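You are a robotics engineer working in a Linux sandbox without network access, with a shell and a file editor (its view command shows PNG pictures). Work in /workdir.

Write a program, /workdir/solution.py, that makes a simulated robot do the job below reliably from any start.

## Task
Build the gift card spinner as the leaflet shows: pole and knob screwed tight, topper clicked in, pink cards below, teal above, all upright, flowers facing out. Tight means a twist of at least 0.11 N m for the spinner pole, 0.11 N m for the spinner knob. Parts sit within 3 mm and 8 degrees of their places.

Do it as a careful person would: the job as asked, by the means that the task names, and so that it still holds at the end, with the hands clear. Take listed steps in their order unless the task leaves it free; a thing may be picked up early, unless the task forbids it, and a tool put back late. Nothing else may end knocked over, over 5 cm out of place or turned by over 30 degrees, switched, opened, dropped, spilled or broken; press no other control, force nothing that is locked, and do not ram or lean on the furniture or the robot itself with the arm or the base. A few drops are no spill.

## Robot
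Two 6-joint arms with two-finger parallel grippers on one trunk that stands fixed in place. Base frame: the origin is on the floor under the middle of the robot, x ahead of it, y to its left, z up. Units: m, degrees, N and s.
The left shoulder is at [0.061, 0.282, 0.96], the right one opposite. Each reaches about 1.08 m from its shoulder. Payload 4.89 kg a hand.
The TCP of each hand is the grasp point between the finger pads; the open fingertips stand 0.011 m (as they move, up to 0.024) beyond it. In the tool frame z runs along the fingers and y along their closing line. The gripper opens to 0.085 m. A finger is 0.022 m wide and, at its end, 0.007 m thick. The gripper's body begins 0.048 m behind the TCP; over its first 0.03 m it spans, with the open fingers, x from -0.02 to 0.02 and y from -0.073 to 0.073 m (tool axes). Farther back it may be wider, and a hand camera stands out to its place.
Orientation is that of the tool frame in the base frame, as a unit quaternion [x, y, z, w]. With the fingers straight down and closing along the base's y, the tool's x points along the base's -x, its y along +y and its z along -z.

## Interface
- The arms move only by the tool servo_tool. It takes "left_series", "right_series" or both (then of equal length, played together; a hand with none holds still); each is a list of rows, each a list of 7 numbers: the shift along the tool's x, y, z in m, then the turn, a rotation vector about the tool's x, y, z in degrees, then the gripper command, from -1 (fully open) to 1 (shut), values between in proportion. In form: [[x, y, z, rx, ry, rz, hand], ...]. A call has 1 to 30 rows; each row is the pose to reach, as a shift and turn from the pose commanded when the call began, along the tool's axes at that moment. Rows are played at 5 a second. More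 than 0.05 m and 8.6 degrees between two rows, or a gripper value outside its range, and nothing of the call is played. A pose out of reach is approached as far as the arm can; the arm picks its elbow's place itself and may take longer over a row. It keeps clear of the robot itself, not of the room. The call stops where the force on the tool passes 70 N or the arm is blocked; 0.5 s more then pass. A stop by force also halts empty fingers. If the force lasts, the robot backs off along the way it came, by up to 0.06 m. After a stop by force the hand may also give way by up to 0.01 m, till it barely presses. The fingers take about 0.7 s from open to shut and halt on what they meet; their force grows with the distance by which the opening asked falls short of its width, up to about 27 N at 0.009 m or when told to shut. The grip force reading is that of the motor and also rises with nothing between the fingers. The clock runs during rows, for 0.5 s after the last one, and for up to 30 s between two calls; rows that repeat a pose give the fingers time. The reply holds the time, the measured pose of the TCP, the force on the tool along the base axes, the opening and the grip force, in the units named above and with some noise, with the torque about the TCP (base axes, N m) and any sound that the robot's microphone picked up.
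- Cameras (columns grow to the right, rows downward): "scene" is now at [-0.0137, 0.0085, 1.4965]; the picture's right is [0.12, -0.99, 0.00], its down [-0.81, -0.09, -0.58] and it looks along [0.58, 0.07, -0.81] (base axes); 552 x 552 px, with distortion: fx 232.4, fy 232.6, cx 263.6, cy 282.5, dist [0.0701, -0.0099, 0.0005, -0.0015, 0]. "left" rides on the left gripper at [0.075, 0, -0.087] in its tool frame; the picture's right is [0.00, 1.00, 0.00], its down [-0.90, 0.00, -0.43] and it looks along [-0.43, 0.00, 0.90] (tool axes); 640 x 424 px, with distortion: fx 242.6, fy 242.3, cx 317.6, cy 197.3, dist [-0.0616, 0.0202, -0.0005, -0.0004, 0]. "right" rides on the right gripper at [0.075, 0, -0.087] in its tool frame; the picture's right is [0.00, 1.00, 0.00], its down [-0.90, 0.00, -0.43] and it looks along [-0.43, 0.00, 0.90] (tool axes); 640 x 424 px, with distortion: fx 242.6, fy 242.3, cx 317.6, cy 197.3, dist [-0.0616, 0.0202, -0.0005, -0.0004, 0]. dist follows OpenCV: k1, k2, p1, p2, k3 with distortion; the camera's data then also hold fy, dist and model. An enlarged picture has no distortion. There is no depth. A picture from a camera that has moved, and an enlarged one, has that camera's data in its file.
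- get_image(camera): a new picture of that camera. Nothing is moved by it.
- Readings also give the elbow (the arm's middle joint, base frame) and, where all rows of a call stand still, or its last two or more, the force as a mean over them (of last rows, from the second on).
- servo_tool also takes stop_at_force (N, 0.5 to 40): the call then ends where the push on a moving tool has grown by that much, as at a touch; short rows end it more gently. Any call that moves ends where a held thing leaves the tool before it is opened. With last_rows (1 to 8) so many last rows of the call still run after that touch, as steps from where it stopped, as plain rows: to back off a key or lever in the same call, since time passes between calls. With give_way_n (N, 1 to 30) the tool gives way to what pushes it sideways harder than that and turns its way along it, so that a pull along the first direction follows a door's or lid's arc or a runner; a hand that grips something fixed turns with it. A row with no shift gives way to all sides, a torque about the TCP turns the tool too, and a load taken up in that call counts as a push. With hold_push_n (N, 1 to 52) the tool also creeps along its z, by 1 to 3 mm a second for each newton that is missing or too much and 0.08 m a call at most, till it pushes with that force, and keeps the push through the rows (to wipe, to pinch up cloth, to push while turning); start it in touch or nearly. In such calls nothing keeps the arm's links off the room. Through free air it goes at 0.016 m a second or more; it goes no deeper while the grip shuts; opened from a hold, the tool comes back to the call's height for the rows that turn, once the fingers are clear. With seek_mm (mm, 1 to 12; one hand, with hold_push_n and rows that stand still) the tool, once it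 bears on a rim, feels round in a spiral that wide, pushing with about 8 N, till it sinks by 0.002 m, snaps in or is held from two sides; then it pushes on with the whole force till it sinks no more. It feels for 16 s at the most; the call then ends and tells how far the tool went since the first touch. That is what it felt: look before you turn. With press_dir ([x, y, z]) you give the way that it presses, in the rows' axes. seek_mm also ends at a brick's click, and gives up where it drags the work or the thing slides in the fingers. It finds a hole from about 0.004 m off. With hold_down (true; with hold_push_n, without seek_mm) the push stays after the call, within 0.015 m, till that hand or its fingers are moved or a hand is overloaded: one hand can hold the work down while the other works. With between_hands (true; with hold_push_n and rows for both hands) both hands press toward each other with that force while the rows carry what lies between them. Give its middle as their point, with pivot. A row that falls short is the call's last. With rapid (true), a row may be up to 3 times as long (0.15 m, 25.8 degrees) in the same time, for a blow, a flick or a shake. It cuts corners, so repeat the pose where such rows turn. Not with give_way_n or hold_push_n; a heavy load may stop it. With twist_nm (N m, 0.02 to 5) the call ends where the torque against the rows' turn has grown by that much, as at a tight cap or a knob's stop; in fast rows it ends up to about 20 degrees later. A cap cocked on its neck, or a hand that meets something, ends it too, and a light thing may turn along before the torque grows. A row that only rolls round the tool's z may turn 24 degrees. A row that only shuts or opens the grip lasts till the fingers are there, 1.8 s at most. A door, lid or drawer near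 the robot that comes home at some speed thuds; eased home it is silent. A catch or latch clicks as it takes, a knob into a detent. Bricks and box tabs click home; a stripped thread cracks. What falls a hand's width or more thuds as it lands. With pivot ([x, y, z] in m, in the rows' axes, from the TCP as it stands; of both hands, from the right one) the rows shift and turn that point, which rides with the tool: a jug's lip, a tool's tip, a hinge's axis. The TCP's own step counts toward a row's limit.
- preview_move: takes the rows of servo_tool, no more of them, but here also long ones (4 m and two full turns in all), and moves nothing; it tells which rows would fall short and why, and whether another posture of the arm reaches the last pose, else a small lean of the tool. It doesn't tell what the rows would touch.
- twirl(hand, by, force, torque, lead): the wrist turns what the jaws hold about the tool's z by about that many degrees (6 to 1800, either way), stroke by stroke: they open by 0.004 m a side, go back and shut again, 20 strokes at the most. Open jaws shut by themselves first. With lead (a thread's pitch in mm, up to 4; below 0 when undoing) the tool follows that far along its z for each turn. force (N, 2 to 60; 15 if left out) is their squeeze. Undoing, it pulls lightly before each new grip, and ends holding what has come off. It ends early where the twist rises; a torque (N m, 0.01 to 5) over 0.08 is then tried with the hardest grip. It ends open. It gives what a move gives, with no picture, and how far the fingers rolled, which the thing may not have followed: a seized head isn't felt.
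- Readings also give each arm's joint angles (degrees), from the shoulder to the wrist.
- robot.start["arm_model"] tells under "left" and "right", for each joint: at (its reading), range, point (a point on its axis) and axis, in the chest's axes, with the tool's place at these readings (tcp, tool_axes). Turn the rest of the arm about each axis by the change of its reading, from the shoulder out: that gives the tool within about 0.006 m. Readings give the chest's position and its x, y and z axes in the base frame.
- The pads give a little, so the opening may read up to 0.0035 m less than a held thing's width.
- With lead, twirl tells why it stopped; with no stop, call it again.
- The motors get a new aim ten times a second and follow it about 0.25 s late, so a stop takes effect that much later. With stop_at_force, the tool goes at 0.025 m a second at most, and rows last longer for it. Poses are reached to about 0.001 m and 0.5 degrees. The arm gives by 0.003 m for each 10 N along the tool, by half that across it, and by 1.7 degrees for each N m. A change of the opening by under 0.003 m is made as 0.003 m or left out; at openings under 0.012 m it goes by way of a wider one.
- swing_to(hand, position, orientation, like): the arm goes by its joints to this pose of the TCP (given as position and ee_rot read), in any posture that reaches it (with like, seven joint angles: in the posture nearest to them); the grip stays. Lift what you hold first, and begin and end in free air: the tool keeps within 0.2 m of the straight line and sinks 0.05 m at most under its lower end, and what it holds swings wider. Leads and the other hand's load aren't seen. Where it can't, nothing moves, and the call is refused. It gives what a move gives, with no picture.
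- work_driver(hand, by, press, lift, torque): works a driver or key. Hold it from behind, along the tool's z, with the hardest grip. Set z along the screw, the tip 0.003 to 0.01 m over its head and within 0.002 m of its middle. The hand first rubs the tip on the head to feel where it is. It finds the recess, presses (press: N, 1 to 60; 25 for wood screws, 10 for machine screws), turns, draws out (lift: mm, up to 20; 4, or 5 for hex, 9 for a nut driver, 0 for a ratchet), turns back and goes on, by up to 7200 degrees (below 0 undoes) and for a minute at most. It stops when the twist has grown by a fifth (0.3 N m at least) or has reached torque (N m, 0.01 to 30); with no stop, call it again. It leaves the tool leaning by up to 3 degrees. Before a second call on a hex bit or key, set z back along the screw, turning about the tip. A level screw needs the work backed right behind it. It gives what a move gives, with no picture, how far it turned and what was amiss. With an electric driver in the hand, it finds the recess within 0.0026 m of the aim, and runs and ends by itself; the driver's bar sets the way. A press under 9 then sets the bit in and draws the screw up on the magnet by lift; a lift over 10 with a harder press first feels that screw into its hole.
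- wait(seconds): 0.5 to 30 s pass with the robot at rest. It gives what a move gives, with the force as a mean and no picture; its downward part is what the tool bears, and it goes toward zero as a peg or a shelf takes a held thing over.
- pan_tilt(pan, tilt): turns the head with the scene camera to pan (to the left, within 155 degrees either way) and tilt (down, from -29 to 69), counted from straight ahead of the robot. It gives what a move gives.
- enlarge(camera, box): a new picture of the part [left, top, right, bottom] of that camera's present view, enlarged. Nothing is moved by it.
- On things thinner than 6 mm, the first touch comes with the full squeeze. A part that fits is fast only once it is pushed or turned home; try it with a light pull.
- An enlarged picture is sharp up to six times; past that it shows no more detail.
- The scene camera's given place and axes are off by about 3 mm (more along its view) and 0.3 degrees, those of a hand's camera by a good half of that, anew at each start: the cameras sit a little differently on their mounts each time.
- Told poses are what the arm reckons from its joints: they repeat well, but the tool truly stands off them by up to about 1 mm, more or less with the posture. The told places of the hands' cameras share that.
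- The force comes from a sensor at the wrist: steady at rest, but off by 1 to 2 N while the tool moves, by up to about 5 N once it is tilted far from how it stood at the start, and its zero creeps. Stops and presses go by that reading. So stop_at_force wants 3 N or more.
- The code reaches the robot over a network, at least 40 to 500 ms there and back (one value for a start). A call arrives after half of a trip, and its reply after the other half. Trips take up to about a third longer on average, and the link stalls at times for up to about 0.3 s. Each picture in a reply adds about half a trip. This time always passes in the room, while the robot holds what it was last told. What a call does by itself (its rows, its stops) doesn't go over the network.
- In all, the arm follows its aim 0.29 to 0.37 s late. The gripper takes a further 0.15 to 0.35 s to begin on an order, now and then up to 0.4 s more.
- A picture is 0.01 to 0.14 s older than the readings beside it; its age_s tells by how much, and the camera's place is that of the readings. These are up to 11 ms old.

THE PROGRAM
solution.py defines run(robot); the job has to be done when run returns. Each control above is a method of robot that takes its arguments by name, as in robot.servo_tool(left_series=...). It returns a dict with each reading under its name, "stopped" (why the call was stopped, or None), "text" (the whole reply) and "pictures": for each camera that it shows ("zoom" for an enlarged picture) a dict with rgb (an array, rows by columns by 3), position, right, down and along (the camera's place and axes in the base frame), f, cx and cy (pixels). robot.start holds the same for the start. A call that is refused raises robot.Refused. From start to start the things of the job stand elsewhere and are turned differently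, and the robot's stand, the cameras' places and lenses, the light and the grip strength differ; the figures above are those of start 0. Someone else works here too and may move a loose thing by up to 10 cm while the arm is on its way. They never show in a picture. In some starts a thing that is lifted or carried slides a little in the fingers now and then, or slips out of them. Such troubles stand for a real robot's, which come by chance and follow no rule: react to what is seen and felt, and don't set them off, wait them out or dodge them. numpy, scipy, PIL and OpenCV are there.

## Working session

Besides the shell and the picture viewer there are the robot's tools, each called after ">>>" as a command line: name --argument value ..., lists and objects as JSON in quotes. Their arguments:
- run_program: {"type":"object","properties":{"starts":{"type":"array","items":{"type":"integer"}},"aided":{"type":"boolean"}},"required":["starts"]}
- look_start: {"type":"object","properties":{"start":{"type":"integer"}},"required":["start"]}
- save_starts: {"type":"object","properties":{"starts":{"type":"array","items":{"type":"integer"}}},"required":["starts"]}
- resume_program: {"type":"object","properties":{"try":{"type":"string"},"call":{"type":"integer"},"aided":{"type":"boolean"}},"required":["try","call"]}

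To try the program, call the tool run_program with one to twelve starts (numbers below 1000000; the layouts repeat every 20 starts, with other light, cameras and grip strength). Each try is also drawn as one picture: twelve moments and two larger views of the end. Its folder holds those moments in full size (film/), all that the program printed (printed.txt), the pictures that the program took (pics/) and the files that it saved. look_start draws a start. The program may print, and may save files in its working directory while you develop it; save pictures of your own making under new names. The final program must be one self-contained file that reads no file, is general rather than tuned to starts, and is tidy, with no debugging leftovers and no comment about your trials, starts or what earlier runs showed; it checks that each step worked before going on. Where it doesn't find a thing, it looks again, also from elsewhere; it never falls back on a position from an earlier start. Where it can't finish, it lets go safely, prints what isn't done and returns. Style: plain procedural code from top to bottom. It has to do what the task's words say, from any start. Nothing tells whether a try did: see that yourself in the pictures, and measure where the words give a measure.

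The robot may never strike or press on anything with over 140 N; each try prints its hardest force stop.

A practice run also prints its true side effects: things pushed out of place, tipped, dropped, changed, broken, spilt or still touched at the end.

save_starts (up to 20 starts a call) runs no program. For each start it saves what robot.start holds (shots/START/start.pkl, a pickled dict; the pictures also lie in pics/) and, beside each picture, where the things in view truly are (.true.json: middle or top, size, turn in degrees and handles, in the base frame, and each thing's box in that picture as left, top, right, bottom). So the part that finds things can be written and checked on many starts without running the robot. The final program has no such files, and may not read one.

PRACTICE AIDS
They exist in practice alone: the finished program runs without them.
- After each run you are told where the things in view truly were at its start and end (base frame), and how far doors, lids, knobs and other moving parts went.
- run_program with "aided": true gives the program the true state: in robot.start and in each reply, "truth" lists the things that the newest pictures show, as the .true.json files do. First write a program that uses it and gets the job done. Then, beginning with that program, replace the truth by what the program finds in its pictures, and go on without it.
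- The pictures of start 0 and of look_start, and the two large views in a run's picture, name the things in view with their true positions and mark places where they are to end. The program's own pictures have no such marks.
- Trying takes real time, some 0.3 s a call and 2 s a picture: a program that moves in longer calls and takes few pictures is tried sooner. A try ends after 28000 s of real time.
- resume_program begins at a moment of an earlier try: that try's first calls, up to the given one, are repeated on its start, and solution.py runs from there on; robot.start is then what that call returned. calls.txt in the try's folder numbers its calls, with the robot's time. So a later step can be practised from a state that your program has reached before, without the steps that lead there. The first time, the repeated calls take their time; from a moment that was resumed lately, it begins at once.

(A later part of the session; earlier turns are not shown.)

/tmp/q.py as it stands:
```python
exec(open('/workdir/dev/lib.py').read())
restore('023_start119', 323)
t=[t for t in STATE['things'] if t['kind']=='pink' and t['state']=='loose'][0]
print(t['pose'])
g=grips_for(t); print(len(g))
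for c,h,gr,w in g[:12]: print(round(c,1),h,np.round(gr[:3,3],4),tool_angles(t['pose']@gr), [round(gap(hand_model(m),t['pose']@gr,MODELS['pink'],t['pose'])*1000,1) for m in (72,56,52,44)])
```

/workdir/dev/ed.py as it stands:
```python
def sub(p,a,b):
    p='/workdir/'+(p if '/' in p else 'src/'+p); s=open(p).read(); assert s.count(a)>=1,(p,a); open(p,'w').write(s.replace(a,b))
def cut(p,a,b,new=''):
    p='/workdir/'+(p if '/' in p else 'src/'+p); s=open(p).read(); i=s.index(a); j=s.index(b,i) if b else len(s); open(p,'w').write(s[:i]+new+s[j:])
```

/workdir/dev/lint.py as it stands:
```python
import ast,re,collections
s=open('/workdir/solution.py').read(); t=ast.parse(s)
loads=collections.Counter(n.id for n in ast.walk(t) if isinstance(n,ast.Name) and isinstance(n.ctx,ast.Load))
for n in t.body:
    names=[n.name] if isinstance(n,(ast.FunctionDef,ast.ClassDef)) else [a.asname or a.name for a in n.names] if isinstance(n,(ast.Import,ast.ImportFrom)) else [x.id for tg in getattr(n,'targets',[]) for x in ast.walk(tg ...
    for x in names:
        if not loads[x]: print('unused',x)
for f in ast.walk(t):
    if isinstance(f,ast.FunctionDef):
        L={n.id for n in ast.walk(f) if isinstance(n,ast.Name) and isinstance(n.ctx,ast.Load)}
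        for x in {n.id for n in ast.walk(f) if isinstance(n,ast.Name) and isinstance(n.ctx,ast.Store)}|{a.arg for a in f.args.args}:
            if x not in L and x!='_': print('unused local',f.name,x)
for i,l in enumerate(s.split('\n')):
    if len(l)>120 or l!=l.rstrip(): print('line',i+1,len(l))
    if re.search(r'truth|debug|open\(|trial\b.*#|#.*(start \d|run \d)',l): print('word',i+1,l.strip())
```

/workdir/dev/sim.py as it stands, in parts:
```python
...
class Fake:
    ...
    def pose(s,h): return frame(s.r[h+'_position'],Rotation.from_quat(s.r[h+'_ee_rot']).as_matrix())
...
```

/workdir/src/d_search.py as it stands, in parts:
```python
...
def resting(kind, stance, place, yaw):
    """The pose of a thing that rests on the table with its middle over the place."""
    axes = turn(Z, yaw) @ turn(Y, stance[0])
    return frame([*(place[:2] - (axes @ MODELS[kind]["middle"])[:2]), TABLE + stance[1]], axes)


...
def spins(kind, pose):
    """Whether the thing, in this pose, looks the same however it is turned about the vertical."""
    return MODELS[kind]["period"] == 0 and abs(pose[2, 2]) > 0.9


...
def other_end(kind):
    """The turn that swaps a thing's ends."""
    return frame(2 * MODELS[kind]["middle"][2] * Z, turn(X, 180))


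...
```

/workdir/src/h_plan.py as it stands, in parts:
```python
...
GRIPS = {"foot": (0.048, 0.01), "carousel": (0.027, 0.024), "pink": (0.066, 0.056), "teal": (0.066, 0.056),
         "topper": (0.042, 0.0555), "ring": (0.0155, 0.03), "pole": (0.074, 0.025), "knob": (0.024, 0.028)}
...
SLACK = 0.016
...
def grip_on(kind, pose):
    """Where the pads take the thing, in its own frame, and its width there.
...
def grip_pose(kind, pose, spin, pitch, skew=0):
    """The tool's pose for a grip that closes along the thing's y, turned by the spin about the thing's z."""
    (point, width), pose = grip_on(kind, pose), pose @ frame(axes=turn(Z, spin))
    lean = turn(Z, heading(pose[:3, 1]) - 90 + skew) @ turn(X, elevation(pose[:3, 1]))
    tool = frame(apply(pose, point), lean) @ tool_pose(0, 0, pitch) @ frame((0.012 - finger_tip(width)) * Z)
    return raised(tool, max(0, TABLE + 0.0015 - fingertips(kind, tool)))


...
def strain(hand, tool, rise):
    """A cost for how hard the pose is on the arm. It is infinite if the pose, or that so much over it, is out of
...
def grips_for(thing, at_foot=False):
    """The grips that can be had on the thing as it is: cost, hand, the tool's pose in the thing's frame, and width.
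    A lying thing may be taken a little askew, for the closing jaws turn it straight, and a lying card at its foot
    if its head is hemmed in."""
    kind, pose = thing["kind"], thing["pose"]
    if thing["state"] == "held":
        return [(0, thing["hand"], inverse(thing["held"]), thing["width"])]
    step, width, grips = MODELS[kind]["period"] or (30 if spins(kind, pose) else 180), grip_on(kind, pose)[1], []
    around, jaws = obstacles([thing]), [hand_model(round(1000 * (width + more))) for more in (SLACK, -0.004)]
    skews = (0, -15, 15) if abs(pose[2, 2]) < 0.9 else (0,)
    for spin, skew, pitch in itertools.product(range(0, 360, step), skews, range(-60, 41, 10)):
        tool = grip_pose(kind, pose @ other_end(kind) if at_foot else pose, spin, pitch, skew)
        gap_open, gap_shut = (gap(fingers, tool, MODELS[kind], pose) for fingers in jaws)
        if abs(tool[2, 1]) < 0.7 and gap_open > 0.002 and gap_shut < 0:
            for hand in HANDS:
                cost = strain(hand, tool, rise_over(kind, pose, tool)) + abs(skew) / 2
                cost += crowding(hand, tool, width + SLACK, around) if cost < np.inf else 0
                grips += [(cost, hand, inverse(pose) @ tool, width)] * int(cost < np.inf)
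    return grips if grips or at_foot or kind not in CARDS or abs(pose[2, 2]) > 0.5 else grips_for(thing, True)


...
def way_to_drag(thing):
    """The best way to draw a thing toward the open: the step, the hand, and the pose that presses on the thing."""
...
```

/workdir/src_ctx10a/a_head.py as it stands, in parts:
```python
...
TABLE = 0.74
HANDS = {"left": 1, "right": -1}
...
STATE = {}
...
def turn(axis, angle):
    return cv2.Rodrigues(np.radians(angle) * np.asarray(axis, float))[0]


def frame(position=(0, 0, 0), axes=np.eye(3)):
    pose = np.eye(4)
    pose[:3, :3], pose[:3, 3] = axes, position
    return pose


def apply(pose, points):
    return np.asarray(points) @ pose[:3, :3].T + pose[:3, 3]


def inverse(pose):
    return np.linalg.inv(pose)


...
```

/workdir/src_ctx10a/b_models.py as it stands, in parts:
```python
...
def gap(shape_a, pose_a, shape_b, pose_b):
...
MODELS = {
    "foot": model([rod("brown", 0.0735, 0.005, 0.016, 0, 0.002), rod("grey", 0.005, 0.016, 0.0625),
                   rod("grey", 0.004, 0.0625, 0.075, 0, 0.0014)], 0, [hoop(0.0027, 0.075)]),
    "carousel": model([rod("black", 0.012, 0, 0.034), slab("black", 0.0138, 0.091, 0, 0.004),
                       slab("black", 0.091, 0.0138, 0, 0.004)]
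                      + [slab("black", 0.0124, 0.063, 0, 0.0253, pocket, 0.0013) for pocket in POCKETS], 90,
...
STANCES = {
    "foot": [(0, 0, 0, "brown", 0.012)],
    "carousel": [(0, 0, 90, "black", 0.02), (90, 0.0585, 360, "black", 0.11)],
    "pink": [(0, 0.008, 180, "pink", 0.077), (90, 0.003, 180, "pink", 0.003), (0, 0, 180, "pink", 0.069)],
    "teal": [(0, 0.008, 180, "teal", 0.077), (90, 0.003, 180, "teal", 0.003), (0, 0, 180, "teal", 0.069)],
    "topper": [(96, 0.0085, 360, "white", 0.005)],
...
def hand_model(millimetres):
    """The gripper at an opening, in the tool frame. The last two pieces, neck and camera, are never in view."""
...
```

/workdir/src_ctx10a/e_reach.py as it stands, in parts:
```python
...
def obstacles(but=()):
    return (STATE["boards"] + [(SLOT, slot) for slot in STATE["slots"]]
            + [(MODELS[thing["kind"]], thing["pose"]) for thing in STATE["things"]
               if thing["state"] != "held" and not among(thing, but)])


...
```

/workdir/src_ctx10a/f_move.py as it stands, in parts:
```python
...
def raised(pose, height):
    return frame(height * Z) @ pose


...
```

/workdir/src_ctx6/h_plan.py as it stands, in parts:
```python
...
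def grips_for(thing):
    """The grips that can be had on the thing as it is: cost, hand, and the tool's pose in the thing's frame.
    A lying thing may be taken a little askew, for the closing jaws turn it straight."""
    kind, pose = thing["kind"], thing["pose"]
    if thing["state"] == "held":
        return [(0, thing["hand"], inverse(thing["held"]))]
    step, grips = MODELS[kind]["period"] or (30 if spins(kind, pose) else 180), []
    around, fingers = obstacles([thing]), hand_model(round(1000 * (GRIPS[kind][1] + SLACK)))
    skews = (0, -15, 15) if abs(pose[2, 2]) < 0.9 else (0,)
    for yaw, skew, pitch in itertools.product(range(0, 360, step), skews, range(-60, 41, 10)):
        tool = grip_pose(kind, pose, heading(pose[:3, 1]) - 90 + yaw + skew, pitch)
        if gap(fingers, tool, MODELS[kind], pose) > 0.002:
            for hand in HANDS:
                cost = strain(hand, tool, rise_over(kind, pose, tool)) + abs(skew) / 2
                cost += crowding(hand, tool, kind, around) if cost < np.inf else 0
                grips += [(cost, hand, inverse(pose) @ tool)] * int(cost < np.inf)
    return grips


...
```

View /workdir/m.png

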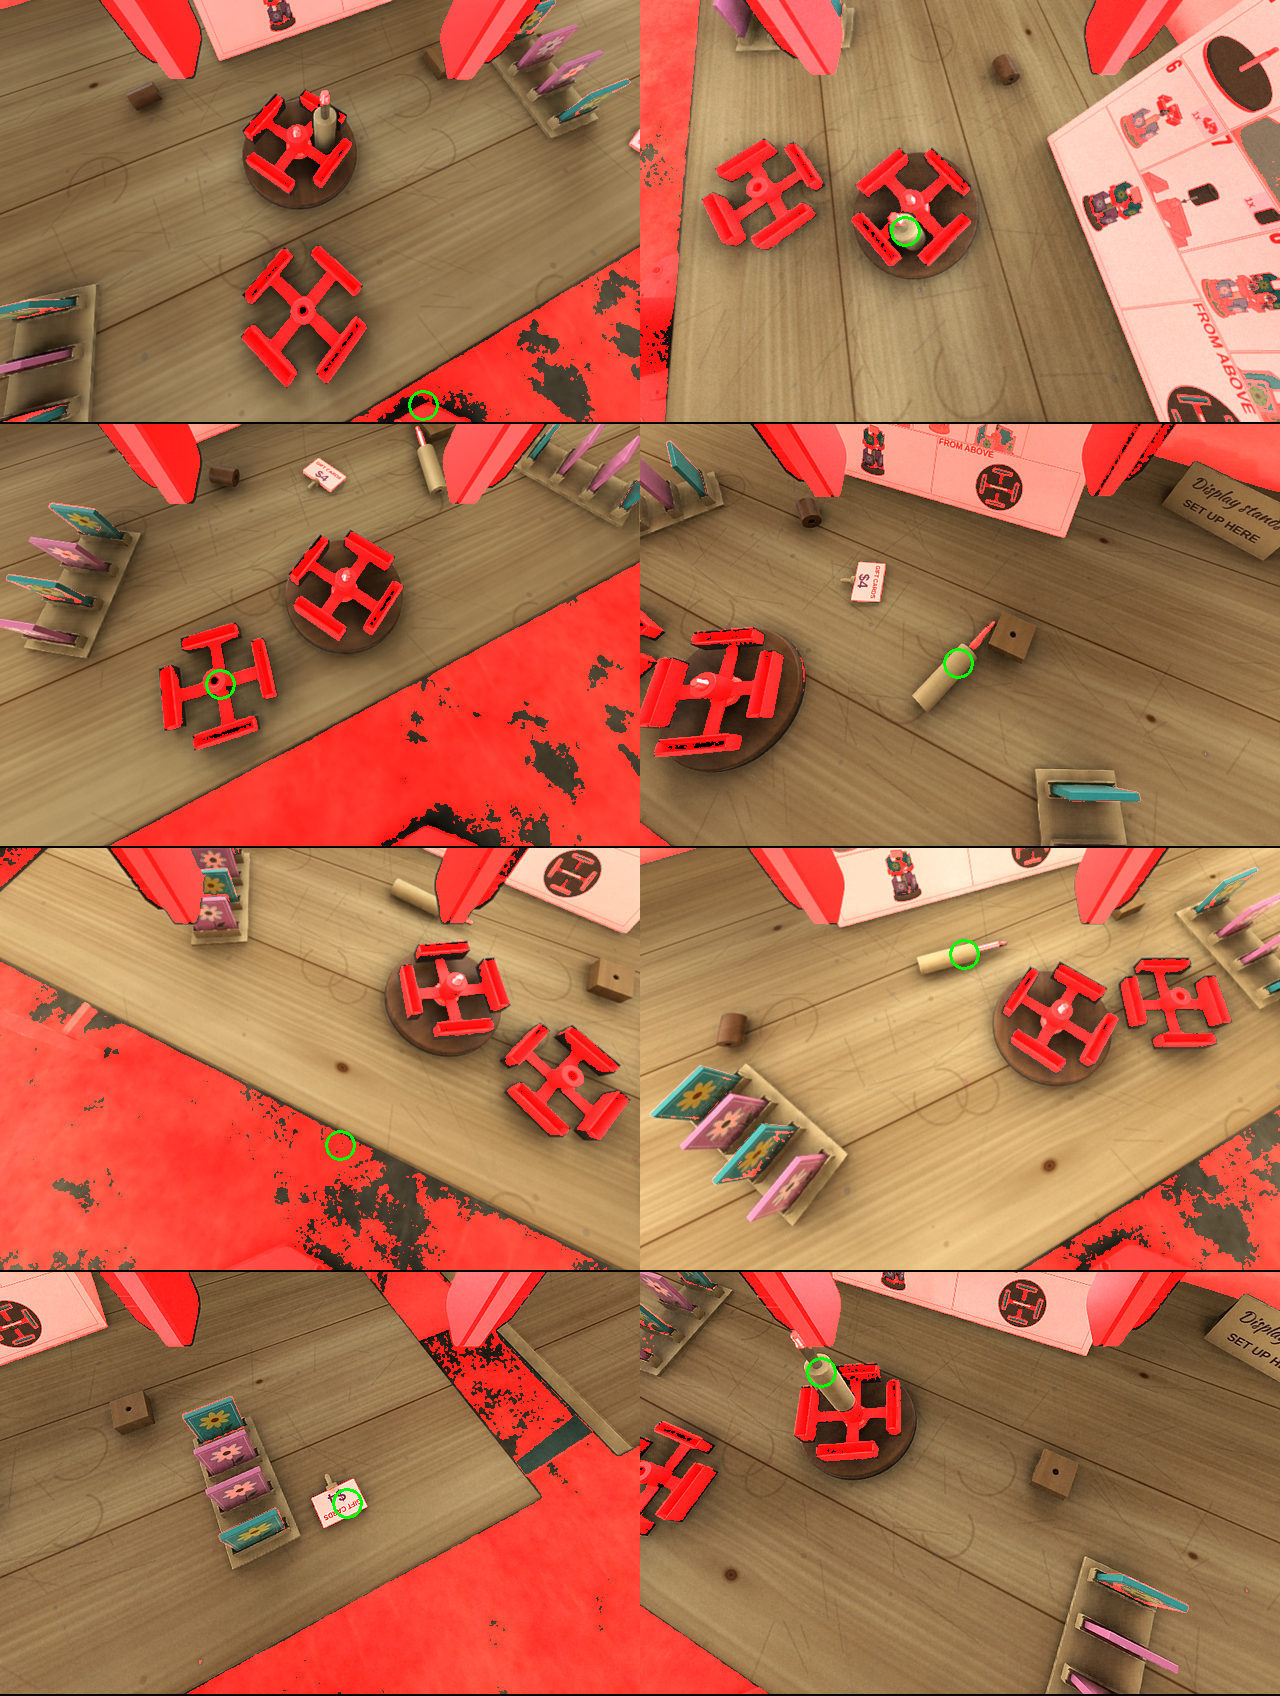

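```bash
cd /workdir && cat > /tmp/e3.py <<'EOF'
exec(open('/workdir/dev/ed.py').read())
cut('src/h_plan.py', '''    step, width, grips = MODELS[kind]["period"] or''', '''            for hand in HANDS:
                cost = strain(hand, tool, rise_over''', '''    step, grips = MODELS[kind]["period"] or (30 if spins(kind, pose) else 180), []
    taken = pose @ other_end(kind) if at_foot else pose
    (point, width), around = grip_on(kind, taken), obstacles([thing])
    skews, fingers = (0, -15, 15) if abs(pose[2, 2]) < 0.9 else (0,), hand_model(round(1000 * (width + SLACK)))
    for spin, skew, pitch in itertools.product(range(0, 360, step), skews, range(-60, 41, 10)):
        tool = grip_pose(kind, taken, spin, pitch, skew)
        centred = abs(apply(inverse(tool) @ taken, point)[1]) < 0.002 or kind == "carousel"
        if centred and abs(tool[2, 1]) < 0.7 and gap(fingers, tool, MODELS[kind], pose) > 0.002:
''')
EOF
python3 /tmp/e3.py; sed -n '/^def grips_for/,/^def best_way/p' src/h_plan.py; python3 /tmp/q.py | tail -3;  cat >> /tmp/q.py <<'EOF'
w=way_to_drag(t); print(w['cost'], w.get('step'), w.get('hand'))
for kind in GRIPS:
    poses = [resting(kind, st, np.array([.7, 0]), 0) for st in STANCES[kind]]
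    if kind == 'carousel': poses.append(frame([.7, 0, TABLE + .034], turn(X, 180)))
    if kind == 'pink': poses += [raised(frame([.7, 0, TABLE + .003], turn(X, r) @ turn(Y, 90)), .0275 * np.sin(np.radians(r))) for r in (5, 10, 20, 30)]
    STATE.update(things=[], slots=[], boards=[])
    print(kind, [len(grips_for(dict(kind=kind, pose=p, state='loose'))) for p in poses])
EOF
python3 /tmp/q.py | tail -9
```

```text
def grips_for(thing, at_foot=False):
    """The grips that can be had on the thing as it is: cost, hand, the tool's pose in the thing's frame, and width.
    A lying thing may be taken a little askew, for the closing jaws turn it straight, and a lying card at its foot
    if its head is hemmed in."""
    kind, pose = thing["kind"], thing["pose"]
    if thing["state"] == "held":
        return [(0, thing["hand"], inverse(thing["held"]), thing["width"])]
    step, grips = MODELS[kind]["period"] or (30 if spins(kind, pose) else 180), []
    taken = pose @ other_end(kind) if at_foot else pose
    (point, width), around = grip_on(kind, taken), obstacles([thing])
    skews, fingers = (0, -15, 15) if abs(pose[2, 2]) < 0.9 else (0,), hand_model(round(1000 * (width + SLACK)))
    for spin, skew, pitch in itertools.product(range(0, 360, step), skews, range(-60, 41, 10)):
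        tool = grip_pose(kind, taken, spin, pitch, skew)
        centred = abs(apply(inverse(tool) @ taken, point)[1]) < 0.002 or kind == "carousel"
        if centred and abs(tool[2, 1]) < 0.7 and gap(fingers, tool, MODELS[kind], pose) > 0.002:
            for hand in HANDS:
                cost = strain(hand, tool, rise_over(kind, pose, tool)) + abs(skew) / 2
                cost += crowding(hand, tool, width + SLACK, around) if cost < np.inf else 0
                grips += [(cost, hand, inverse(pose) @ tool, width)] * int(cost < np.inf)
    return grips if grips or at_foot or kind not in CARDS or abs(pose[2, 2]) > 0.5 else grips_for(thing, True)


def best_way(thing, grips, goals):
 [-0.8697  0.4935  0.003   0.7572]
 [ 0.      0.      0.      1.    ]]
0
3.4095712114785006 [0.0536 0.045  0.    ] right
foot [214]
carousel [74, 0, 52]
pink [36, 84, 36, 77, 0, 0, 0]
teal [36, 84, 36]
topper [90]
ring [216, 92]
pole [212, 90]
knob [92, 216, 216]
```

```bash
cd /workdir && cat > /tmp/e4.py <<'EOF'
exec(open('/workdir/dev/ed.py').read())
sub('src/h_plan.py', '''        centred = abs(apply(inverse(tool) @ taken, point)[1]) < 0.002 or kind == "carousel"
''', '''        centred = abs(apply(inverse(tool) @ taken, turn(Z, spin) @ point)[1]) < 0.002
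''')
EOF
python3 /tmp/e4.py; python3 /tmp/q.py | tail -9; export OMP_NUM_THREADS=1 OPENBLAS_NUM_THREADS=1; python3 dev/sim.py 0 7 2>&1 | tail -6 | cut -c1-200; ./build.sh; python3 dev/lint.py; ./build.sh dev dev/drops.py
```

```text
3.4095712114785006 [0.0536 0.045  0.    ] right
foot [214]
carousel [74, 0, 52]
pink [36, 84, 36, 77, 0, 0, 0]
teal [36, 84, 36]
topper [90]
ring [216, 92]
pole [212, 90]
knob [92, 216, 216]
The spinner is built.
   start 0 {'foot': 1, 'ring': 1, 'caro': 2, 'pole': 1, 'pink': 4, 'knob': 2, 'teal': 4, 'topp': 2} sim 847 cpu 14
The spinner is built.
   start 7 {'ring': 2, 'caro': 2, 'pole': 1, 'pink': 4, 'knob': 2, 'teal': 4, 'topp': 1} sim 847 cpu 13
1835 solution.py
unused run
1981 solution.py
```

>>> run_program --starts '[115,116,118,119,123,124,125,126]' --aided true

```text
start 115: the program ran to its end; ended at 2781 s after 995 calls; force stops 0; side effects: none; picture: runs/024_start115/film.png
truly, at the start (base frame, m): spinner foot middle [0.758, -0.07, 0.777], turned 86.0 degrees; bearing ring middle [0.553, -0.033, 0.746], turned -138.0 degrees; card carousel middle [0.674, 0.117, 0.757], turned -90.0 degrees; gift card pack middle [0.656, 0.244, 0.786], turned -72.0 degrees; gift card pack middle [0.743, 0.272, 0.786], turned -72.0 degrees; gift card pack middle [0.699, -0.444, 0.786], turned -93.0 degrees; gift card pack middle [0.745, -0.447, 0.786], turned -93.0 degrees; card carousel middle [0.575, -0.195, 0.757], turned -57.0 degrees; gift card pack middle [0.699, 0.258, 0.786], turned -72.0 degrees; gift card pack middle [0.787, 0.286, 0.786], turned -72.0 degrees; gift card pack middle [0.653, -0.442, 0.786], turned -93.0 degrees; gift card pack middle [0.791, -0.449, 0.786], turned -93.0 degrees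; spinner pole middle [0.797, -0.237, 0.803], turned -83.0 degrees; spinner knob middle [0.635, -0.026, 0.754], turned 139.0 degrees; price topper middle [0.646, -0.323, 0.746], turned -87.0 degrees; slotted card holder middle [0.721, 0.265, 0.752], turned -72.0 degrees
truly, at the end (base frame, m): spinner foot middle [0.717, -0.038, 0.777], turned 86.0 degrees; bearing ring middle [0.718, -0.039, 0.762], turned -90.0 degrees; card carousel middle [0.674, 0.117, 0.757], turned -90.0 degrees; gift card pack middle [0.656, 0.244, 0.786], turned -72.0 degrees; gift card pack middle [0.743, 0.272, 0.786], turned -72.0 degrees; gift card pack middle [0.699, -0.444, 0.786], turned -93.0 degrees; gift card pack middle [0.745, -0.447, 0.786], turned -93.0 degrees; card carousel middle [0.718, -0.039, 0.785], turned -82.0 degrees; gift card pack middle [0.699, 0.258, 0.786], turned -72.0 degrees; gift card pack middle [0.787, 0.286, 0.786], turned -72.0 degrees; gift card pack middle [0.653, -0.442, 0.786], turned -93.0 degrees; gift card pack middle [0.791, -0.449, 0.786], turned -93.0 degrees; spinner pole middle [0.498, 0.384, 0.753], turned 103.0 degrees; spinner knob middle [0.709, -0.22, 0.754], turned 60.0 degrees; price topper middle [0.646, -0.329, 0.746], turned -81.0 degrees; slotted card holder middle [0.721, 0.265, 0.752], turned -72.0 degrees
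Setback: forced drop
Setback: forced drop
Setback: forced drop
Setback: the pole meets something over the table
Setback: forced drop
Setback: the jaws read 0.013 m on the pole
Setback: the pole is not where it was
Setback: the pole is not where it was
Setback: the jaws read 0.013 m on the pole
Setback: the pole is not where it was
Setback: the pole is not where it was
Setback: the pole is not where it was
EXC RuntimeError: dev: too many troubles

start 116: the program ran to its end; ended at 1476 s after 518 calls; force stops 0; side effects: none; picture: runs/024_start116/film.png
truly, at the start (base frame, m): spinner foot middle [0.77, 0.001, 0.777], turned -18.0 degrees; bearing ring middle [0.611, -0.076, 0.746], turned 7.0 degrees; card carousel middle [0.566, 0.065, 0.757], turned 24.0 degrees; gift card pack middle [0.547, 0.338, 0.786], turned -103.0 degrees; gift card pack middle [0.636, 0.318, 0.786], turned -103.0 degrees; gift card pack middle [0.674, -0.362, 0.786], turned -93.0 degrees; gift card pack middle [0.719, -0.364, 0.786], turned -93.0 degrees; card carousel middle [0.569, -0.196, 0.757], turned -51.0 degrees; gift card pack middle [0.592, 0.328, 0.786], turned -103.0 degrees; gift card pack middle [0.681, 0.308, 0.786], turned -103.0 degrees; gift card pack middle [0.628, -0.359, 0.786], turned -93.0 degrees; gift card pack middle [0.765, -0.367, 0.786], turned -93.0 degrees; spinner pole middle [0.697, -0.183, 0.803], turned -115.0 degrees; spinner knob middle [0.902, 0.161, 0.754], turned 96.0 degrees; price topper middle [0.546, -0.445, 0.746], turned -159.0 degrees; slotted card holder middle [0.614, 0.323, 0.752], turned -103.0 degrees
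truly, at the end (base frame, m): spinner foot middle [0.736, -0.003, 0.777], turned -17.0 degrees; bearing ring middle [0.737, -0.003, 0.762], turned -38.0 degrees; card carousel middle [0.736, -0.003, 0.9], turned 46.0 degrees; gift card pack middle [0.774, 0.032, 0.81], turned 133.0 degrees; gift card pack middle [0.701, 0.035, 0.81], turned -137.0 degrees; gift card pack middle [0.7, -0.036, 0.81], turned -47.0 degrees; gift card pack middle [0.772, -0.041, 0.81], turned 43.0 degrees; card carousel middle [0.736, -0.003, 0.785], turned -47.0 degrees; gift card pack middle [0.772, 0.034, 0.925], turned 136.0 degrees; gift card pack middle [0.7, 0.034, 0.925], turned -135.0 degrees; gift card pack middle [0.7, -0.041, 0.925], turned -44.0 degrees; gift card pack middle [0.773, -0.039, 0.925], turned 45.0 degrees; spinner pole middle [0.736, -0.003, 0.867], turned -65.0 degrees; spinner knob middle [0.736, -0.003, 0.936], turned 171.0 degrees; price topper middle [0.736, -0.003, 0.968], turned 137.0 degrees; slotted card holder middle [0.614, 0.323, 0.752], turned -103.0 degrees
Setback: forced drop
Setback: forced drop
Setback: forced drop
Setback: forced drop
The spinner is built.

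start 118: the program ran to its end; ended at 2512 s after 938 calls; force stops 0; side effects: rack block was pushed out of place; picture: runs/024_start118/film.png
truly, at the start (base frame, m): spinner foot middle [0.834, 0.08, 0.777], turned -8.0 degrees; bearing ring middle [0.907, -0.079, 0.746], turned 81.0 degrees; card carousel middle [0.656, 0.005, 0.757], turned 99.0 degrees; gift card pack middle [0.558, 0.354, 0.786], turned -89.0 degrees; gift card pack middle [0.65, 0.356, 0.786], turned -89.0 degrees; gift card pack middle [0.771, -0.314, 0.786], turned -105.0 degrees; gift card pack middle [0.815, -0.326, 0.786], turned -105.0 degrees; card carousel middle [0.684, -0.16, 0.757], turned 177.0 degrees; gift card pack middle [0.604, 0.355, 0.786], turned -89.0 degrees; gift card pack middle [0.696, 0.356, 0.786], turned -89.0 degrees; gift card pack middle [0.726, -0.303, 0.786], turned -105.0 degrees; gift card pack middle [0.86, -0.338, 0.786], turned -105.0 degrees; spinner pole middle [0.8, -0.111, 0.803], turned -67.0 degrees; spinner knob middle [0.906, 0.251, 0.754], turned 144.0 degrees; price topper middle [0.602, -0.308, 0.746], turned 164.0 degrees; slotted card holder middle [0.627, 0.355, 0.752], turned -89.0 degrees
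truly, at the end (base frame, m): spinner foot middle [0.619, 0.15, 0.777], turned -19.0 degrees; bearing ring middle [0.619, 0.15, 0.762], turned 131.0 degrees; card carousel middle [0.619, 0.151, 0.785], turned 112.0 degrees; gift card pack middle [0.666, 0.171, 0.81], turned 112.0 degrees; gift card pack middle [0.599, 0.199, 0.81], turned -157.0 degrees; gift card pack middle [0.571, 0.131, 0.81], turned -68.0 degrees; gift card pack middle [0.637, 0.102, 0.81], turned 22.0 degrees; card carousel middle [0.619, 0.151, 0.9], turned -159.0 degrees; gift card pack middle [0.667, 0.17, 0.925], turned 111.0 degrees; gift card pack middle [0.601, 0.199, 0.925], turned -159.0 degrees; gift card pack middle [0.57, 0.133, 0.925], turned -70.0 degrees; gift card pack middle [0.638, 0.102, 0.925], turned 20.0 degrees; spinner pole middle [0.619, 0.15, 0.866], turned -33.0 degrees; spinner knob middle [0.619, 0.15, 0.936], turned 11.0 degrees; price topper middle [0.619, 0.15, 0.968], turned 110.0 degrees; slotted card holder middle [0.627, 0.355, 0.752], turned -89.0 degrees
Setback: forced drop
Setback: forced drop
Setback: the jaws read 0.048 m on the pink
Setback: the fingers do not get round the pink: stopped in row 3 (right hand): the force on the tool changed by as much as was asked; the commanded pose now lies on the row's line, as far along as the tool got
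Setback: the jaws read 0.060 m on the pink
Setback: the pink is not seen on the spinner
Setback: the pink is not seen on the spinner
Setback: forced drop
Setback: forced drop
The spinner is built.

start 119: the program ran to its end; ended at 1463 s after 559 calls; force stops 0; side effects: none; picture: runs/024_start119/film.png
truly, at the start (base frame, m): spinner foot middle [0.74, 0.07, 0.777], turned -90.0 degrees; bearing ring middle [0.79, 0.264, 0.746], turned 151.0 degrees; card carousel middle [0.636, 0.27, 0.757], turned 100.0 degrees; gift card pack middle [0.601, 0.404, 0.786], turned -73.0 degrees; gift card pack middle [0.688, 0.431, 0.786], turned -73.0 degrees; gift card pack middle [0.636, -0.269, 0.786], turned -97.0 degrees; gift card pack middle [0.682, -0.274, 0.786], turned -97.0 degrees; card carousel middle [0.63, -0.107, 0.757], turned 156.0 degrees; gift card pack middle [0.645, 0.418, 0.786], turned -73.0 degrees; gift card pack middle [0.732, 0.445, 0.786], turned -73.0 degrees; gift card pack middle [0.59, -0.264, 0.786], turned -97.0 degrees; gift card pack middle [0.727, -0.28, 0.786], turned -97.0 degrees; spinner pole middle [0.85, 0.022, 0.803], turned -105.0 degrees; spinner knob middle [0.875, 0.176, 0.754], turned 1.0 degrees; price topper middle [0.606, 0.03, 0.746], turned 101.0 degrees; slotted card holder middle [0.667, 0.424, 0.752], turned -73.0 degrees
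truly, at the end (base frame, m): spinner foot middle [0.709, 0.043, 0.777], turned -91.0 degrees; bearing ring middle [0.709, 0.043, 0.762], turned 163.0 degrees; card carousel middle [0.71, 0.043, 0.785], turned 27.0 degrees; gift card pack middle [0.757, 0.066, 0.81], turned 116.0 degrees; gift card pack middle [0.687, 0.089, 0.81], turned -153.0 degrees; gift card pack middle [0.733, -0.003, 0.81], turned 27.0 degrees; gift card pack middle [0.663, 0.02, 0.81], turned -63.0 degrees; card carousel middle [0.709, 0.043, 0.9], turned 118.0 degrees; gift card pack middle [0.755, 0.068, 0.925], turned 118.0 degrees; gift card pack middle [0.686, 0.089, 0.925], turned -152.0 degrees; gift card pack middle [0.663, 0.019, 0.925], turned -63.0 degrees; gift card pack middle [0.734, -0.003, 0.925], turned 28.0 degrees; spinner pole middle [0.709, 0.043, 0.866], turned -105.0 degrees; spinner knob middle [0.709, 0.043, 0.936], turned 29.0 degrees; price topper middle [0.709, 0.043, 0.968], turned 26.0 degrees; slotted card holder middle [0.667, 0.424, 0.752], turned -73.0 degrees
Setback: forced drop
Setback: forced drop
Setback: forced drop
The spinner is built.

start 123: the program ran to its end; ended at 1544 s after 557 calls; force stops 0; side effects: none; picture: runs/024_start123/film.png
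truly, at the start (base frame, m): spinner foot middle [0.873, -0.063, 0.777], turned -3.0 degrees; bearing ring middle [0.954, 0.201, 0.746], turned -4.0 degrees; card carousel middle [0.757, 0.14, 0.757], turned 113.0 degrees; gift card pack middle [0.725, 0.343, 0.786], turned -80.0 degrees; gift card pack middle [0.816, 0.359, 0.786], turned -80.0 degrees; gift card pack middle [0.755, -0.357, 0.786], turned -107.0 degrees; gift card pack middle [0.799, -0.371, 0.786], turned -107.0 degrees; card carousel middle [0.669, -0.053, 0.757], turned 146.0 degrees; gift card pack middle [0.771, 0.351, 0.786], turned -80.0 degrees; gift card pack middle [0.861, 0.367, 0.786], turned -80.0 degrees; gift card pack middle [0.711, -0.343, 0.786], turned -107.0 degrees; gift card pack middle [0.843, -0.384, 0.786], turned -107.0 degrees; spinner pole middle [0.766, -0.204, 0.803], turned -97.0 degrees; spinner knob middle [0.612, 0.363, 0.754], turned 25.0 degrees; price topper middle [0.615, -0.312, 0.746], turned 161.0 degrees; slotted card holder middle [0.793, 0.355, 0.752], turned -80.0 degrees
truly, at the end (base frame, m): spinner foot middle [0.73, -0.013, 0.777], turned -5.0 degrees; bearing ring middle [0.73, -0.012, 0.762], turned 31.0 degrees; card carousel middle [0.73, -0.013, 0.9], turned 25.0 degrees; gift card pack middle [0.776, 0.011, 0.81], turned 117.0 degrees; gift card pack middle [0.684, -0.035, 0.81], turned -63.0 degrees; gift card pack middle [0.754, -0.058, 0.81], turned 27.0 degrees; gift card pack middle [0.707, 0.034, 0.81], turned -153.0 degrees; card carousel middle [0.73, -0.013, 0.785], turned 117.0 degrees; gift card pack middle [0.777, 0.009, 0.925], turned 115.0 degrees; gift card pack middle [0.709, 0.035, 0.925], turned -155.0 degrees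; gift card pack middle [0.753, -0.059, 0.925], turned 24.0 degrees; gift card pack middle [0.682, -0.034, 0.925], turned -65.0 degrees; spinner pole middle [0.73, -0.013, 0.866], turned -68.0 degrees; spinner knob middle [0.73, -0.013, 0.936], turned 29.0 degrees; price topper middle [0.73, -0.013, 0.968], turned 113.0 degrees
Setback: forced drop
Setback: forced drop
Setback: forced drop
Setback: forced drop
The spinner is built.

start 124: the program ran to its end; ended at 1657 s after 610 calls; force stops 0; side effects: none; picture: runs/024_start124/film.png
truly, at the start (base frame, m): spinner foot middle [0.785, -0.083, 0.777], turned -90.0 degrees; bearing ring middle [0.902, -0.05, 0.746], turned 156.0 degrees; card carousel middle [0.705, 0.096, 0.757], turned 3.0 degrees; gift card pack middle [0.699, 0.229, 0.786], turned -72.0 degrees; gift card pack middle [0.786, 0.258, 0.786], turned -72.0 degrees; gift card pack middle [0.849, -0.443, 0.786], turned -87.0 degrees; gift card pack middle [0.895, -0.44, 0.786], turned -87.0 degrees; card carousel middle [0.686, -0.261, 0.757], turned 107.0 degrees; gift card pack middle [0.743, 0.244, 0.786], turned -72.0 degrees; gift card pack middle [0.83, 0.273, 0.786], turned -72.0 degrees; gift card pack middle [0.803, -0.445, 0.786], turned -87.0 degrees; gift card pack middle [0.941, -0.437, 0.786], turned -87.0 degrees; spinner pole middle [0.84, -0.202, 0.803], turned -89.0 degrees; spinner knob middle [0.94, 0.231, 0.754], turned 2.0 degrees; price topper middle [0.919, -0.124, 0.746], turned -87.0 degrees; slotted card holder middle [0.765, 0.251, 0.752], turned -72.0 degrees
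truly, at the end (base frame, m): spinner foot middle [0.692, -0.066, 0.777], turned -90.0 degrees; bearing ring middle [0.692, -0.066, 0.762], turned 111.0 degrees; card carousel middle [0.705, 0.096, 0.757], turned 3.0 degrees; gift card pack middle [0.699, 0.229, 0.786], turned -72.0 degrees; gift card pack middle [0.786, 0.258, 0.786], turned -72.0 degrees; card carousel middle [0.692, -0.066, 0.785], turned 116.0 degrees; gift card pack middle [0.743, 0.244, 0.786], turned -72.0 degrees; gift card pack middle [0.83, 0.273, 0.786], turned -72.0 degrees; gift card pack middle [0.941, -0.437, 0.786], turned -87.0 degrees; spinner pole middle [0.557, -0.034, 0.752], turned -100.0 degrees; spinner knob middle [0.94, 0.231, 0.754], turned 2.0 degrees; price topper middle [0.919, -0.124, 0.746], turned -87.0 degrees; slotted card holder middle [0.765, 0.251, 0.752], turned -72.0 degrees; sign block middle [0.88, -0.305, 0.751], turned -90.0 degrees
Setback: the foot is not where it was
Setback: forced drop
Setback: forced drop
Setback: the pole is not where it was
Setback: the pole is not seen between the fingers
Setback: the pole is not seen between the fingers
Setback: the pole is not where it was
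Setback: the pole is not where it was
Setback: the pole is not where it was
Setback: the jaws read 0.013 m on the pole
Setback: the pole is not where it was
Setback: the pole is not where it was
EXC RuntimeError: dev: too many troubles

start 125: the program ran to its end; ended at 4327 s after 1322 calls; force stops 0; side effects: none; picture: runs/024_start125/film.png
truly, at the start (base frame, m): spinner foot middle [0.577, -0.114, 0.777], turned -1.0 degrees; bearing ring middle [0.773, 0.211, 0.746], turned -94.0 degrees; card carousel middle [0.628, 0.101, 0.757], turned -74.0 degrees; gift card pack middle [0.57, 0.265, 0.786], turned -59.0 degrees; gift card pack middle [0.649, 0.312, 0.786], turned -59.0 degrees; gift card pack middle [0.714, -0.47, 0.786], turned -63.0 degrees; gift card pack middle [0.755, -0.449, 0.786], turned -63.0 degrees; card carousel middle [0.596, -0.299, 0.757], turned -87.0 degrees; gift card pack middle [0.61, 0.289, 0.786], turned -59.0 degrees; gift card pack middle [0.689, 0.336, 0.786], turned -59.0 degrees; gift card pack middle [0.674, -0.491, 0.786], turned -63.0 degrees; gift card pack middle [0.796, -0.427, 0.786], turned -63.0 degrees; spinner pole middle [0.692, -0.288, 0.803], turned -117.0 degrees; spinner knob middle [0.728, -0.223, 0.754], turned -13.0 degrees; price topper middle [0.835, -0.199, 0.746], turned -108.0 degrees; slotted card holder middle [0.63, 0.301, 0.752], turned -59.0 degrees
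truly, at the end (base frame, m): spinner foot middle [0.568, -0.112, 0.777], turned 2.0 degrees; bearing ring middle [0.569, -0.112, 0.762], turned -122.0 degrees; card carousel middle [0.568, -0.112, 0.785], turned -88.0 degrees; gift card pack middle [0.62, -0.109, 0.81], turned 93.0 degrees; gift card pack middle [0.566, -0.06, 0.81], turned -177.0 degrees; gift card pack middle [0.517, -0.114, 0.81], turned -87.0 degrees; gift card pack middle [0.571, -0.164, 0.81], turned 3.0 degrees; card carousel middle [0.625, -0.23, 0.765], turned -48.0 degrees; gift card pack middle [0.61, 0.289, 0.786], turned -59.0 degrees; gift card pack middle [0.689, 0.336, 0.786], turned -59.0 degrees; gift card pack middle [0.674, -0.491, 0.786], turned -63.0 degrees; gift card pack middle [0.796, -0.427, 0.786], turned -63.0 degrees; spinner pole middle [0.568, -0.112, 0.866], turned -85.0 degrees; spinner knob middle [0.728, -0.223, 0.754], turned -13.0 degrees; price topper middle [0.835, -0.199, 0.746], turned -108.0 degrees; display stands sign middle [1.08, -0.52, 0.776], turned -106.0 degrees
Setback: forced drop
Setback: not to be found: carousel
Setback: not to be found: carousel
Setback: not to be found: carousel
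Setback: not to be found: carousel
Setback: the carousel is not where it was
Setback: the carousel is not where it was
Setback: not to be found: carousel
Setback: not to be found: carousel
Setback: not to be found: carousel
Setback: the carousel does not go in
Setback: forced drop
EXC RuntimeError: dev: too many troubles

start 126: the program ran to its end; ended at 1909 s after 638 calls; force stops 8, the hardest at 80 N; side effects: rack carousel1 is still touched; picture: runs/024_start126/film.png
truly, at the start (base frame, m): spinner foot middle [0.812, 0.162, 0.777], turned -65.0 degrees; bearing ring middle [0.6, 0.1, 0.746], turned -69.0 degrees; card carousel middle [0.609, 0.245, 0.757], turned -11.0 degrees; gift card pack middle [0.718, 0.382, 0.786], turned -84.0 degrees; gift card pack middle [0.81, 0.392, 0.786], turned -84.0 degrees; gift card pack middle [0.672, -0.29, 0.786], turned -51.0 degrees; gift card pack middle [0.708, -0.261, 0.786], turned -51.0 degrees; card carousel middle [0.644, -0.021, 0.757], turned 0.0 degrees; gift card pack middle [0.764, 0.387, 0.786], turned -84.0 degrees; gift card pack middle [0.856, 0.397, 0.786], turned -84.0 degrees; gift card pack middle [0.636, -0.319, 0.786], turned -51.0 degrees; gift card pack middle [0.743, -0.232, 0.786], turned -51.0 degrees; spinner pole middle [0.827, -0.025, 0.803], turned -119.0 degrees; spinner knob middle [0.639, 0.491, 0.754], turned -157.0 degrees; price topper middle [0.901, -0.09, 0.746], turned 161.0 degrees; slotted card holder middle [0.787, 0.39, 0.752], turned -84.0 degrees
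truly, at the end (base frame, m): spinner foot middle [0.712, 0.041, 0.777], turned -101.0 degrees; bearing ring middle [0.712, 0.04, 0.762], turned -70.0 degrees; card carousel middle [0.712, 0.041, 0.785], turned -1.0 degrees; gift card pack middle [0.712, 0.092, 0.81], turned 179.0 degrees; gift card pack middle [0.71, -0.011, 0.81], turned -1.0 degrees; gift card pack middle [0.763, 0.04, 0.81], turned 89.0 degrees; gift card pack middle [0.66, 0.041, 0.81], turned -91.0 degrees; card carousel middle [0.712, 0.04, 0.9], turned 11.0 degrees; gift card pack middle [0.711, 0.184, 0.768], turned -77.0 degrees; gift card pack middle [0.7, 0.091, 0.927], turned -170.0 degrees; gift card pack middle [0.761, 0.048, 0.927], turned 101.0 degrees; gift card pack middle [0.643, -0.065, 0.743], turned 8.0 degrees; spinner pole middle [0.712, 0.041, 0.866], turned -117.0 degrees; spinner knob middle [0.712, 0.04, 0.936], turned 154.0 degrees; price topper middle [0.901, -0.09, 0.746], turned 161.0 degrees; sign block middle [0.83, -0.155, 0.751], turned -90.0 degrees
Setback: the carousel is not where it was
Setback: the pink is not where it was
Setback: forced drop
Setback: not to be found: teal
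Setback: forced drop
Setback: the right hand was stopped: stopped in row 11 (right hand): the force on the tool passed its limit at 70 N (the readings are from after the stop); the commanded pose is now the measured one
Setback: the right hand was stopped: stopped in row 18 (right hand): the force on the tool passed its limit at 71 N (the readings are from after the stop); the commanded pose is now the measured one
Setback: the right hand was stopped: stopped in row 18 (right hand): the force on the tool passed its limit at 71 N (the readings are from after the stop); the commanded pose is now the measured one
Setback: the right hand was stopped: stopped in row 18 (right hand): the force on the tool passed its limit at 71 N (the readings are from after the stop); the commanded pose is now the measured one
Setback: the right hand was stopped: stopped in row 18 (right hand): the force on the tool passed its limit at 71 N (the readings are from after the stop); the commanded pose is now the measured one
Setback: the right hand was stopped: stopped in row 18 (right hand): the force on the tool passed its limit at 72 N (the readings are from after the stop); the commanded pose is now the measured one
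Setback: the right hand was stopped: stopped in row 2 (right hand): the force on the tool passed its limit at 77 N (the readings are from after the stop); the commanded pose is now the measured one
EXC RuntimeError: dev: too many troubles
```

```bash
cd /workdir
for s in 124 126; do echo "== $s"; grep -n "DROP\|TROUBLE\|STRAY\|DRAG\|CARRY\|search pole" runs/024_start$s/log.txt | awk '/DROP/{f=1} f' | tail -26 | cut -c1-215; done
```

```text
== 124
257:[422 1102s]   search pole v400-422 [([0.781, 0.299, 0.804], 0.29, '405'), ([0.755, 0.141, 0.804], 0.29, '269')]
258:[431 1137s]   STRAY pole [425, 427, 429, 431] [ 0.846 -0.435  0.8  ] [([0.836, -0.434, 0.837], 153, 0.24), ([0.837, -0.434, 0.837], 154, 0.24)] true set()
259:[431 1137s]   search pole v400-431 [([0.902, -0.4, 0.804], 0.31, '506'), ([0.781, 0.299, 0.804], 0.29, '405')]
260:[431 1137s] CARRY pole loose right (0.9024 -0.3999 0.8259 y30.0 p0.0) -> SPINNER (0.6929 -0.0663 0.8889 y30.0 p0.0) cost 5.1
262:[435 1160s] TROUBLE next_step the pole is not where it was
279:[464 1224s]   search pole v442-464 [([0.853, -0.402, 0.804], 0.32, '475'), ([0.704, 0.192, 0.804], 0.31, '274')]
280:[473 1257s]   STRAY pole [467, 469, 471, 473] [ 0.846 -0.444  0.792] [([0.836, -0.429, 0.831], 156, 0.24), ([0.832, -0.446, 0.841], 159, 0.24)] true set()
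281:[473 1257s]   search pole v442-473 [([0.704, 0.192, 0.804], 0.31, '274'), ([0.722, 0.076, 0.804], 0.29, '205')]
282:[473 1257s] CARRY pole loose left (0.7036 0.1923 0.8259 y-90.0 p0.0) -> SPINNER (0.6926 -0.0667 0.8889 y-30.0 p0.0) cost 2.6
287:[485 1299s] TROUBLE next_step the jaws read 0.013 m on the pole
304:[513 1358s]   search pole v491-513 [([0.792, -0.444, 0.804], 0.3, '475'), ([0.815, -0.407, 0.804], 0.3, '456')]
305:[522 1391s]   STRAY pole [516, 518, 520, 522] [ 0.846 -0.444  0.792] [([0.838, -0.455, 0.828], 151, 0.17), ([0.838, -0.457, 0.828], 156, 0.17)] true set()
306:[522 1391s]   search pole v491-522 [([0.952, -0.144, 0.752], 0.28, '410'), ([0.724, 0.128, 0.804], 0.27, '239')]
307:[522 1391s] DRAG pole (1.0151 -0.1379 0.7525 x-174.2 t90.0/-174) 4.9 right (0.9448 -0.1484 0.7872 y30.0 p20.0) [-0.035  -0.0606  0.    ]
309:[525 1410s] TROUBLE next_step the pole is not where it was
326:[554 1477s]   search pole v532-554 [([0.61, -0.045, 0.804], 0.3, '75'), ([0.859, -0.404, 0.804], 0.29, '480')]
327:[563 1511s]   STRAY pole [557, 559, 561, 563] [ 0.846 -0.444  0.792] [([0.829, -0.454, 0.832], 153, 0.22), ([0.827, -0.434, 0.834], 145, 0.21)] true set()
328:[563 1511s]   search pole v532-563 [([0.755, 0.134, 0.804], 0.28, '265'), ([0.772, 0.301, 0.804], 0.28, '402')]
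329:[563 1511s] CARRY pole loose left (0.7722 0.3010 0.8259 y90.0 p0.0) -> SPINNER (0.6928 -0.0662 0.8889 y-30.0 p0.0) cost 2.7
331:[569 1540s] TROUBLE next_step the pole is not where it was
348:[597 1599s]   search pole v575-597 [([0.854, -0.402, 0.804], 0.32, '475'), ([0.875, -0.412, 0.804], 0.31, '497')]
349:[606 1633s]   STRAY pole [600, 602, 604, 606] [ 0.846 -0.444  0.792] [([0.833, -0.435, 0.844], 156, 0.25), ([0.835, -0.434, 0.835], 151, 0.23)] true set()
350:[606 1633s]   search pole v575-606 [([0.759, 0.217, 0.804], 0.29, '327'), ([0.676, 0.015, 0.804], 0.28, '139')]
351:[606 1633s] CARRY pole loose right (0.6759 0.0152 0.8259 y30.0 p0.0) -> SPINNER (0.6926 -0.0666 0.8889 y30.0 p0.0) cost 2.7
353:[610 1656s] TROUBLE next_step the pole is not where it was
393:    if _LOG['troubles'] > MOST_TROUBLES: raise RuntimeError('dev: too many troubles')
== 126
364:[392 1176s] DROP teal (0.7636 0.1373 1.0098 y-128.7 p0.2) axis [array([0.712, 0.041])]
365:[393 1178s] TROUBLE next_step forced drop
369:[474 1346s] TROUBLE next_step not to be found: teal
381:[512 1438s]   STRAY teal [506, 508, 510, 512] [0.729 0.177 0.768] [([0.711, 0.185, 0.769], 89, 0.6), ([0.711, 0.185, 0.769], 89, 0.6)] true {((0.711, 0.184, 0.768), 90)}
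383:[512 1438s] CARRY teal loose right (0.6375 -0.3187 0.8214 y39.3 p-10.0) -> SPINNER (0.7617 0.0393 0.9604 y178.4 p-10.0) cost 2.6
416:[535 1492s] CARRY teal loose left (0.8560 0.3960 0.8215 y6.0 p0.0) -> SPINNER (0.7123 0.0921 0.9605 y-90.6 p0.0) cost 2.5
439:[556 1541s] CARRY teal loose right (0.7434 -0.2332 0.8215 y38.6 p0.0) -> SPINNER (0.6598 0.0411 0.9605 y-0.7 p0.0) cost 2.4
446:[568 1573s] DROP teal (0.6749 -0.0072 1.0104 y6.4 p0.4) axis [array([0.712, 0.04 ])]
447:[569 1574s] TROUBLE next_step forced drop
457:[598 1632s] CARRY teal loose right (0.6381 -0.0386 0.7610 y83.4 p0.0) -> table (0.6161 -0.1679 0.7610 y105.0 p0.0) cost 35.0
460:[601 1670s] TROUBLE next_step the right hand was stopped: stopped in row 11 (right hand): the force on the tool passed its limit at 70 N (the readings are from after the stop); the commanded pose is now the meas
464:[604 1676s] CARRY teal loose right (0.6381 -0.0386 0.7610 y83.4 p0.0) -> table (0.6161 -0.1679 0.7610 y105.0 p0.0) cost 35.0
468:[606 1704s] TROUBLE next_step the right hand was stopped: stopped in row 18 (right hand): the force on the tool passed its limit at 71 N (the readings are from after the stop); the commanded pose is now the meas
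472:[609 1710s] CARRY teal loose right (0.6381 -0.0386 0.7610 y83.4 p0.0) -> table (0.6161 -0.1679 0.7610 y105.0 p0.0) cost 35.0
476:[611 1737s] TROUBLE next_step the right hand was stopped: stopped in row 18 (right hand): the force on the tool passed its limit at 71 N (the readings are from after the stop); the commanded pose is now the meas
480:[614 1743s] CARRY teal loose right (0.6381 -0.0386 0.7610 y83.4 p0.0) -> table (0.6161 -0.1679 0.7610 y105.0 p0.0) cost 35.0
484:[616 1770s] TROUBLE next_step the right hand was stopped: stopped in row 18 (right hand): the force on the tool passed its limit at 71 N (the readings are from after the stop); the commanded pose is now the meas
488:[619 1776s] CARRY teal loose right (0.6381 -0.0386 0.7610 y83.4 p0.0) -> table (0.6161 -0.1679 0.7610 y105.0 p0.0) cost 35.0
492:[621 1805s] TROUBLE next_step the right hand was stopped: stopped in row 18 (right hand): the force on the tool passed its limit at 71 N (the readings are from after the stop); the commanded pose is now the meas
496:[624 1811s] CARRY teal loose right (0.6381 -0.0386 0.7610 y83.4 p0.0) -> table (0.6161 -0.1679 0.7610 y105.0 p0.0) cost 35.0
500:[626 1839s] TROUBLE next_step the right hand was stopped: stopped in row 18 (right hand): the force on the tool passed its limit at 72 N (the readings are from after the stop); the commanded pose is now the meas
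504:[629 1845s] CARRY teal loose right (0.6381 -0.0386 0.7610 y83.4 p0.0) -> table (0.6161 -0.1679 0.7610 y105.0 p0.0) cost 35.0
509:[632 1873s] TROUBLE next_step the right hand was stopped: stopped in row 2 (right hand): the force on the tool passed its limit at 77 N (the readings are from after the stop); the commanded pose is now the measu
513:[635 1880s] CARRY teal loose right (0.6381 -0.0386 0.7610 y83.4 p0.0) -> table (0.6161 -0.1679 0.7610 y105.0 p0.0) cost 35.0
518:[638 1909s] TROUBLE next_step the right hand was stopped: stopped in row 2 (right hand): the force on the tool passed its limit at 80 N (the readings are from after the stop); the commanded pose is now the measu
570:    if _LOG['troubles'] > MOST_TROUBLES: raise RuntimeError('dev: too many troubles')
```

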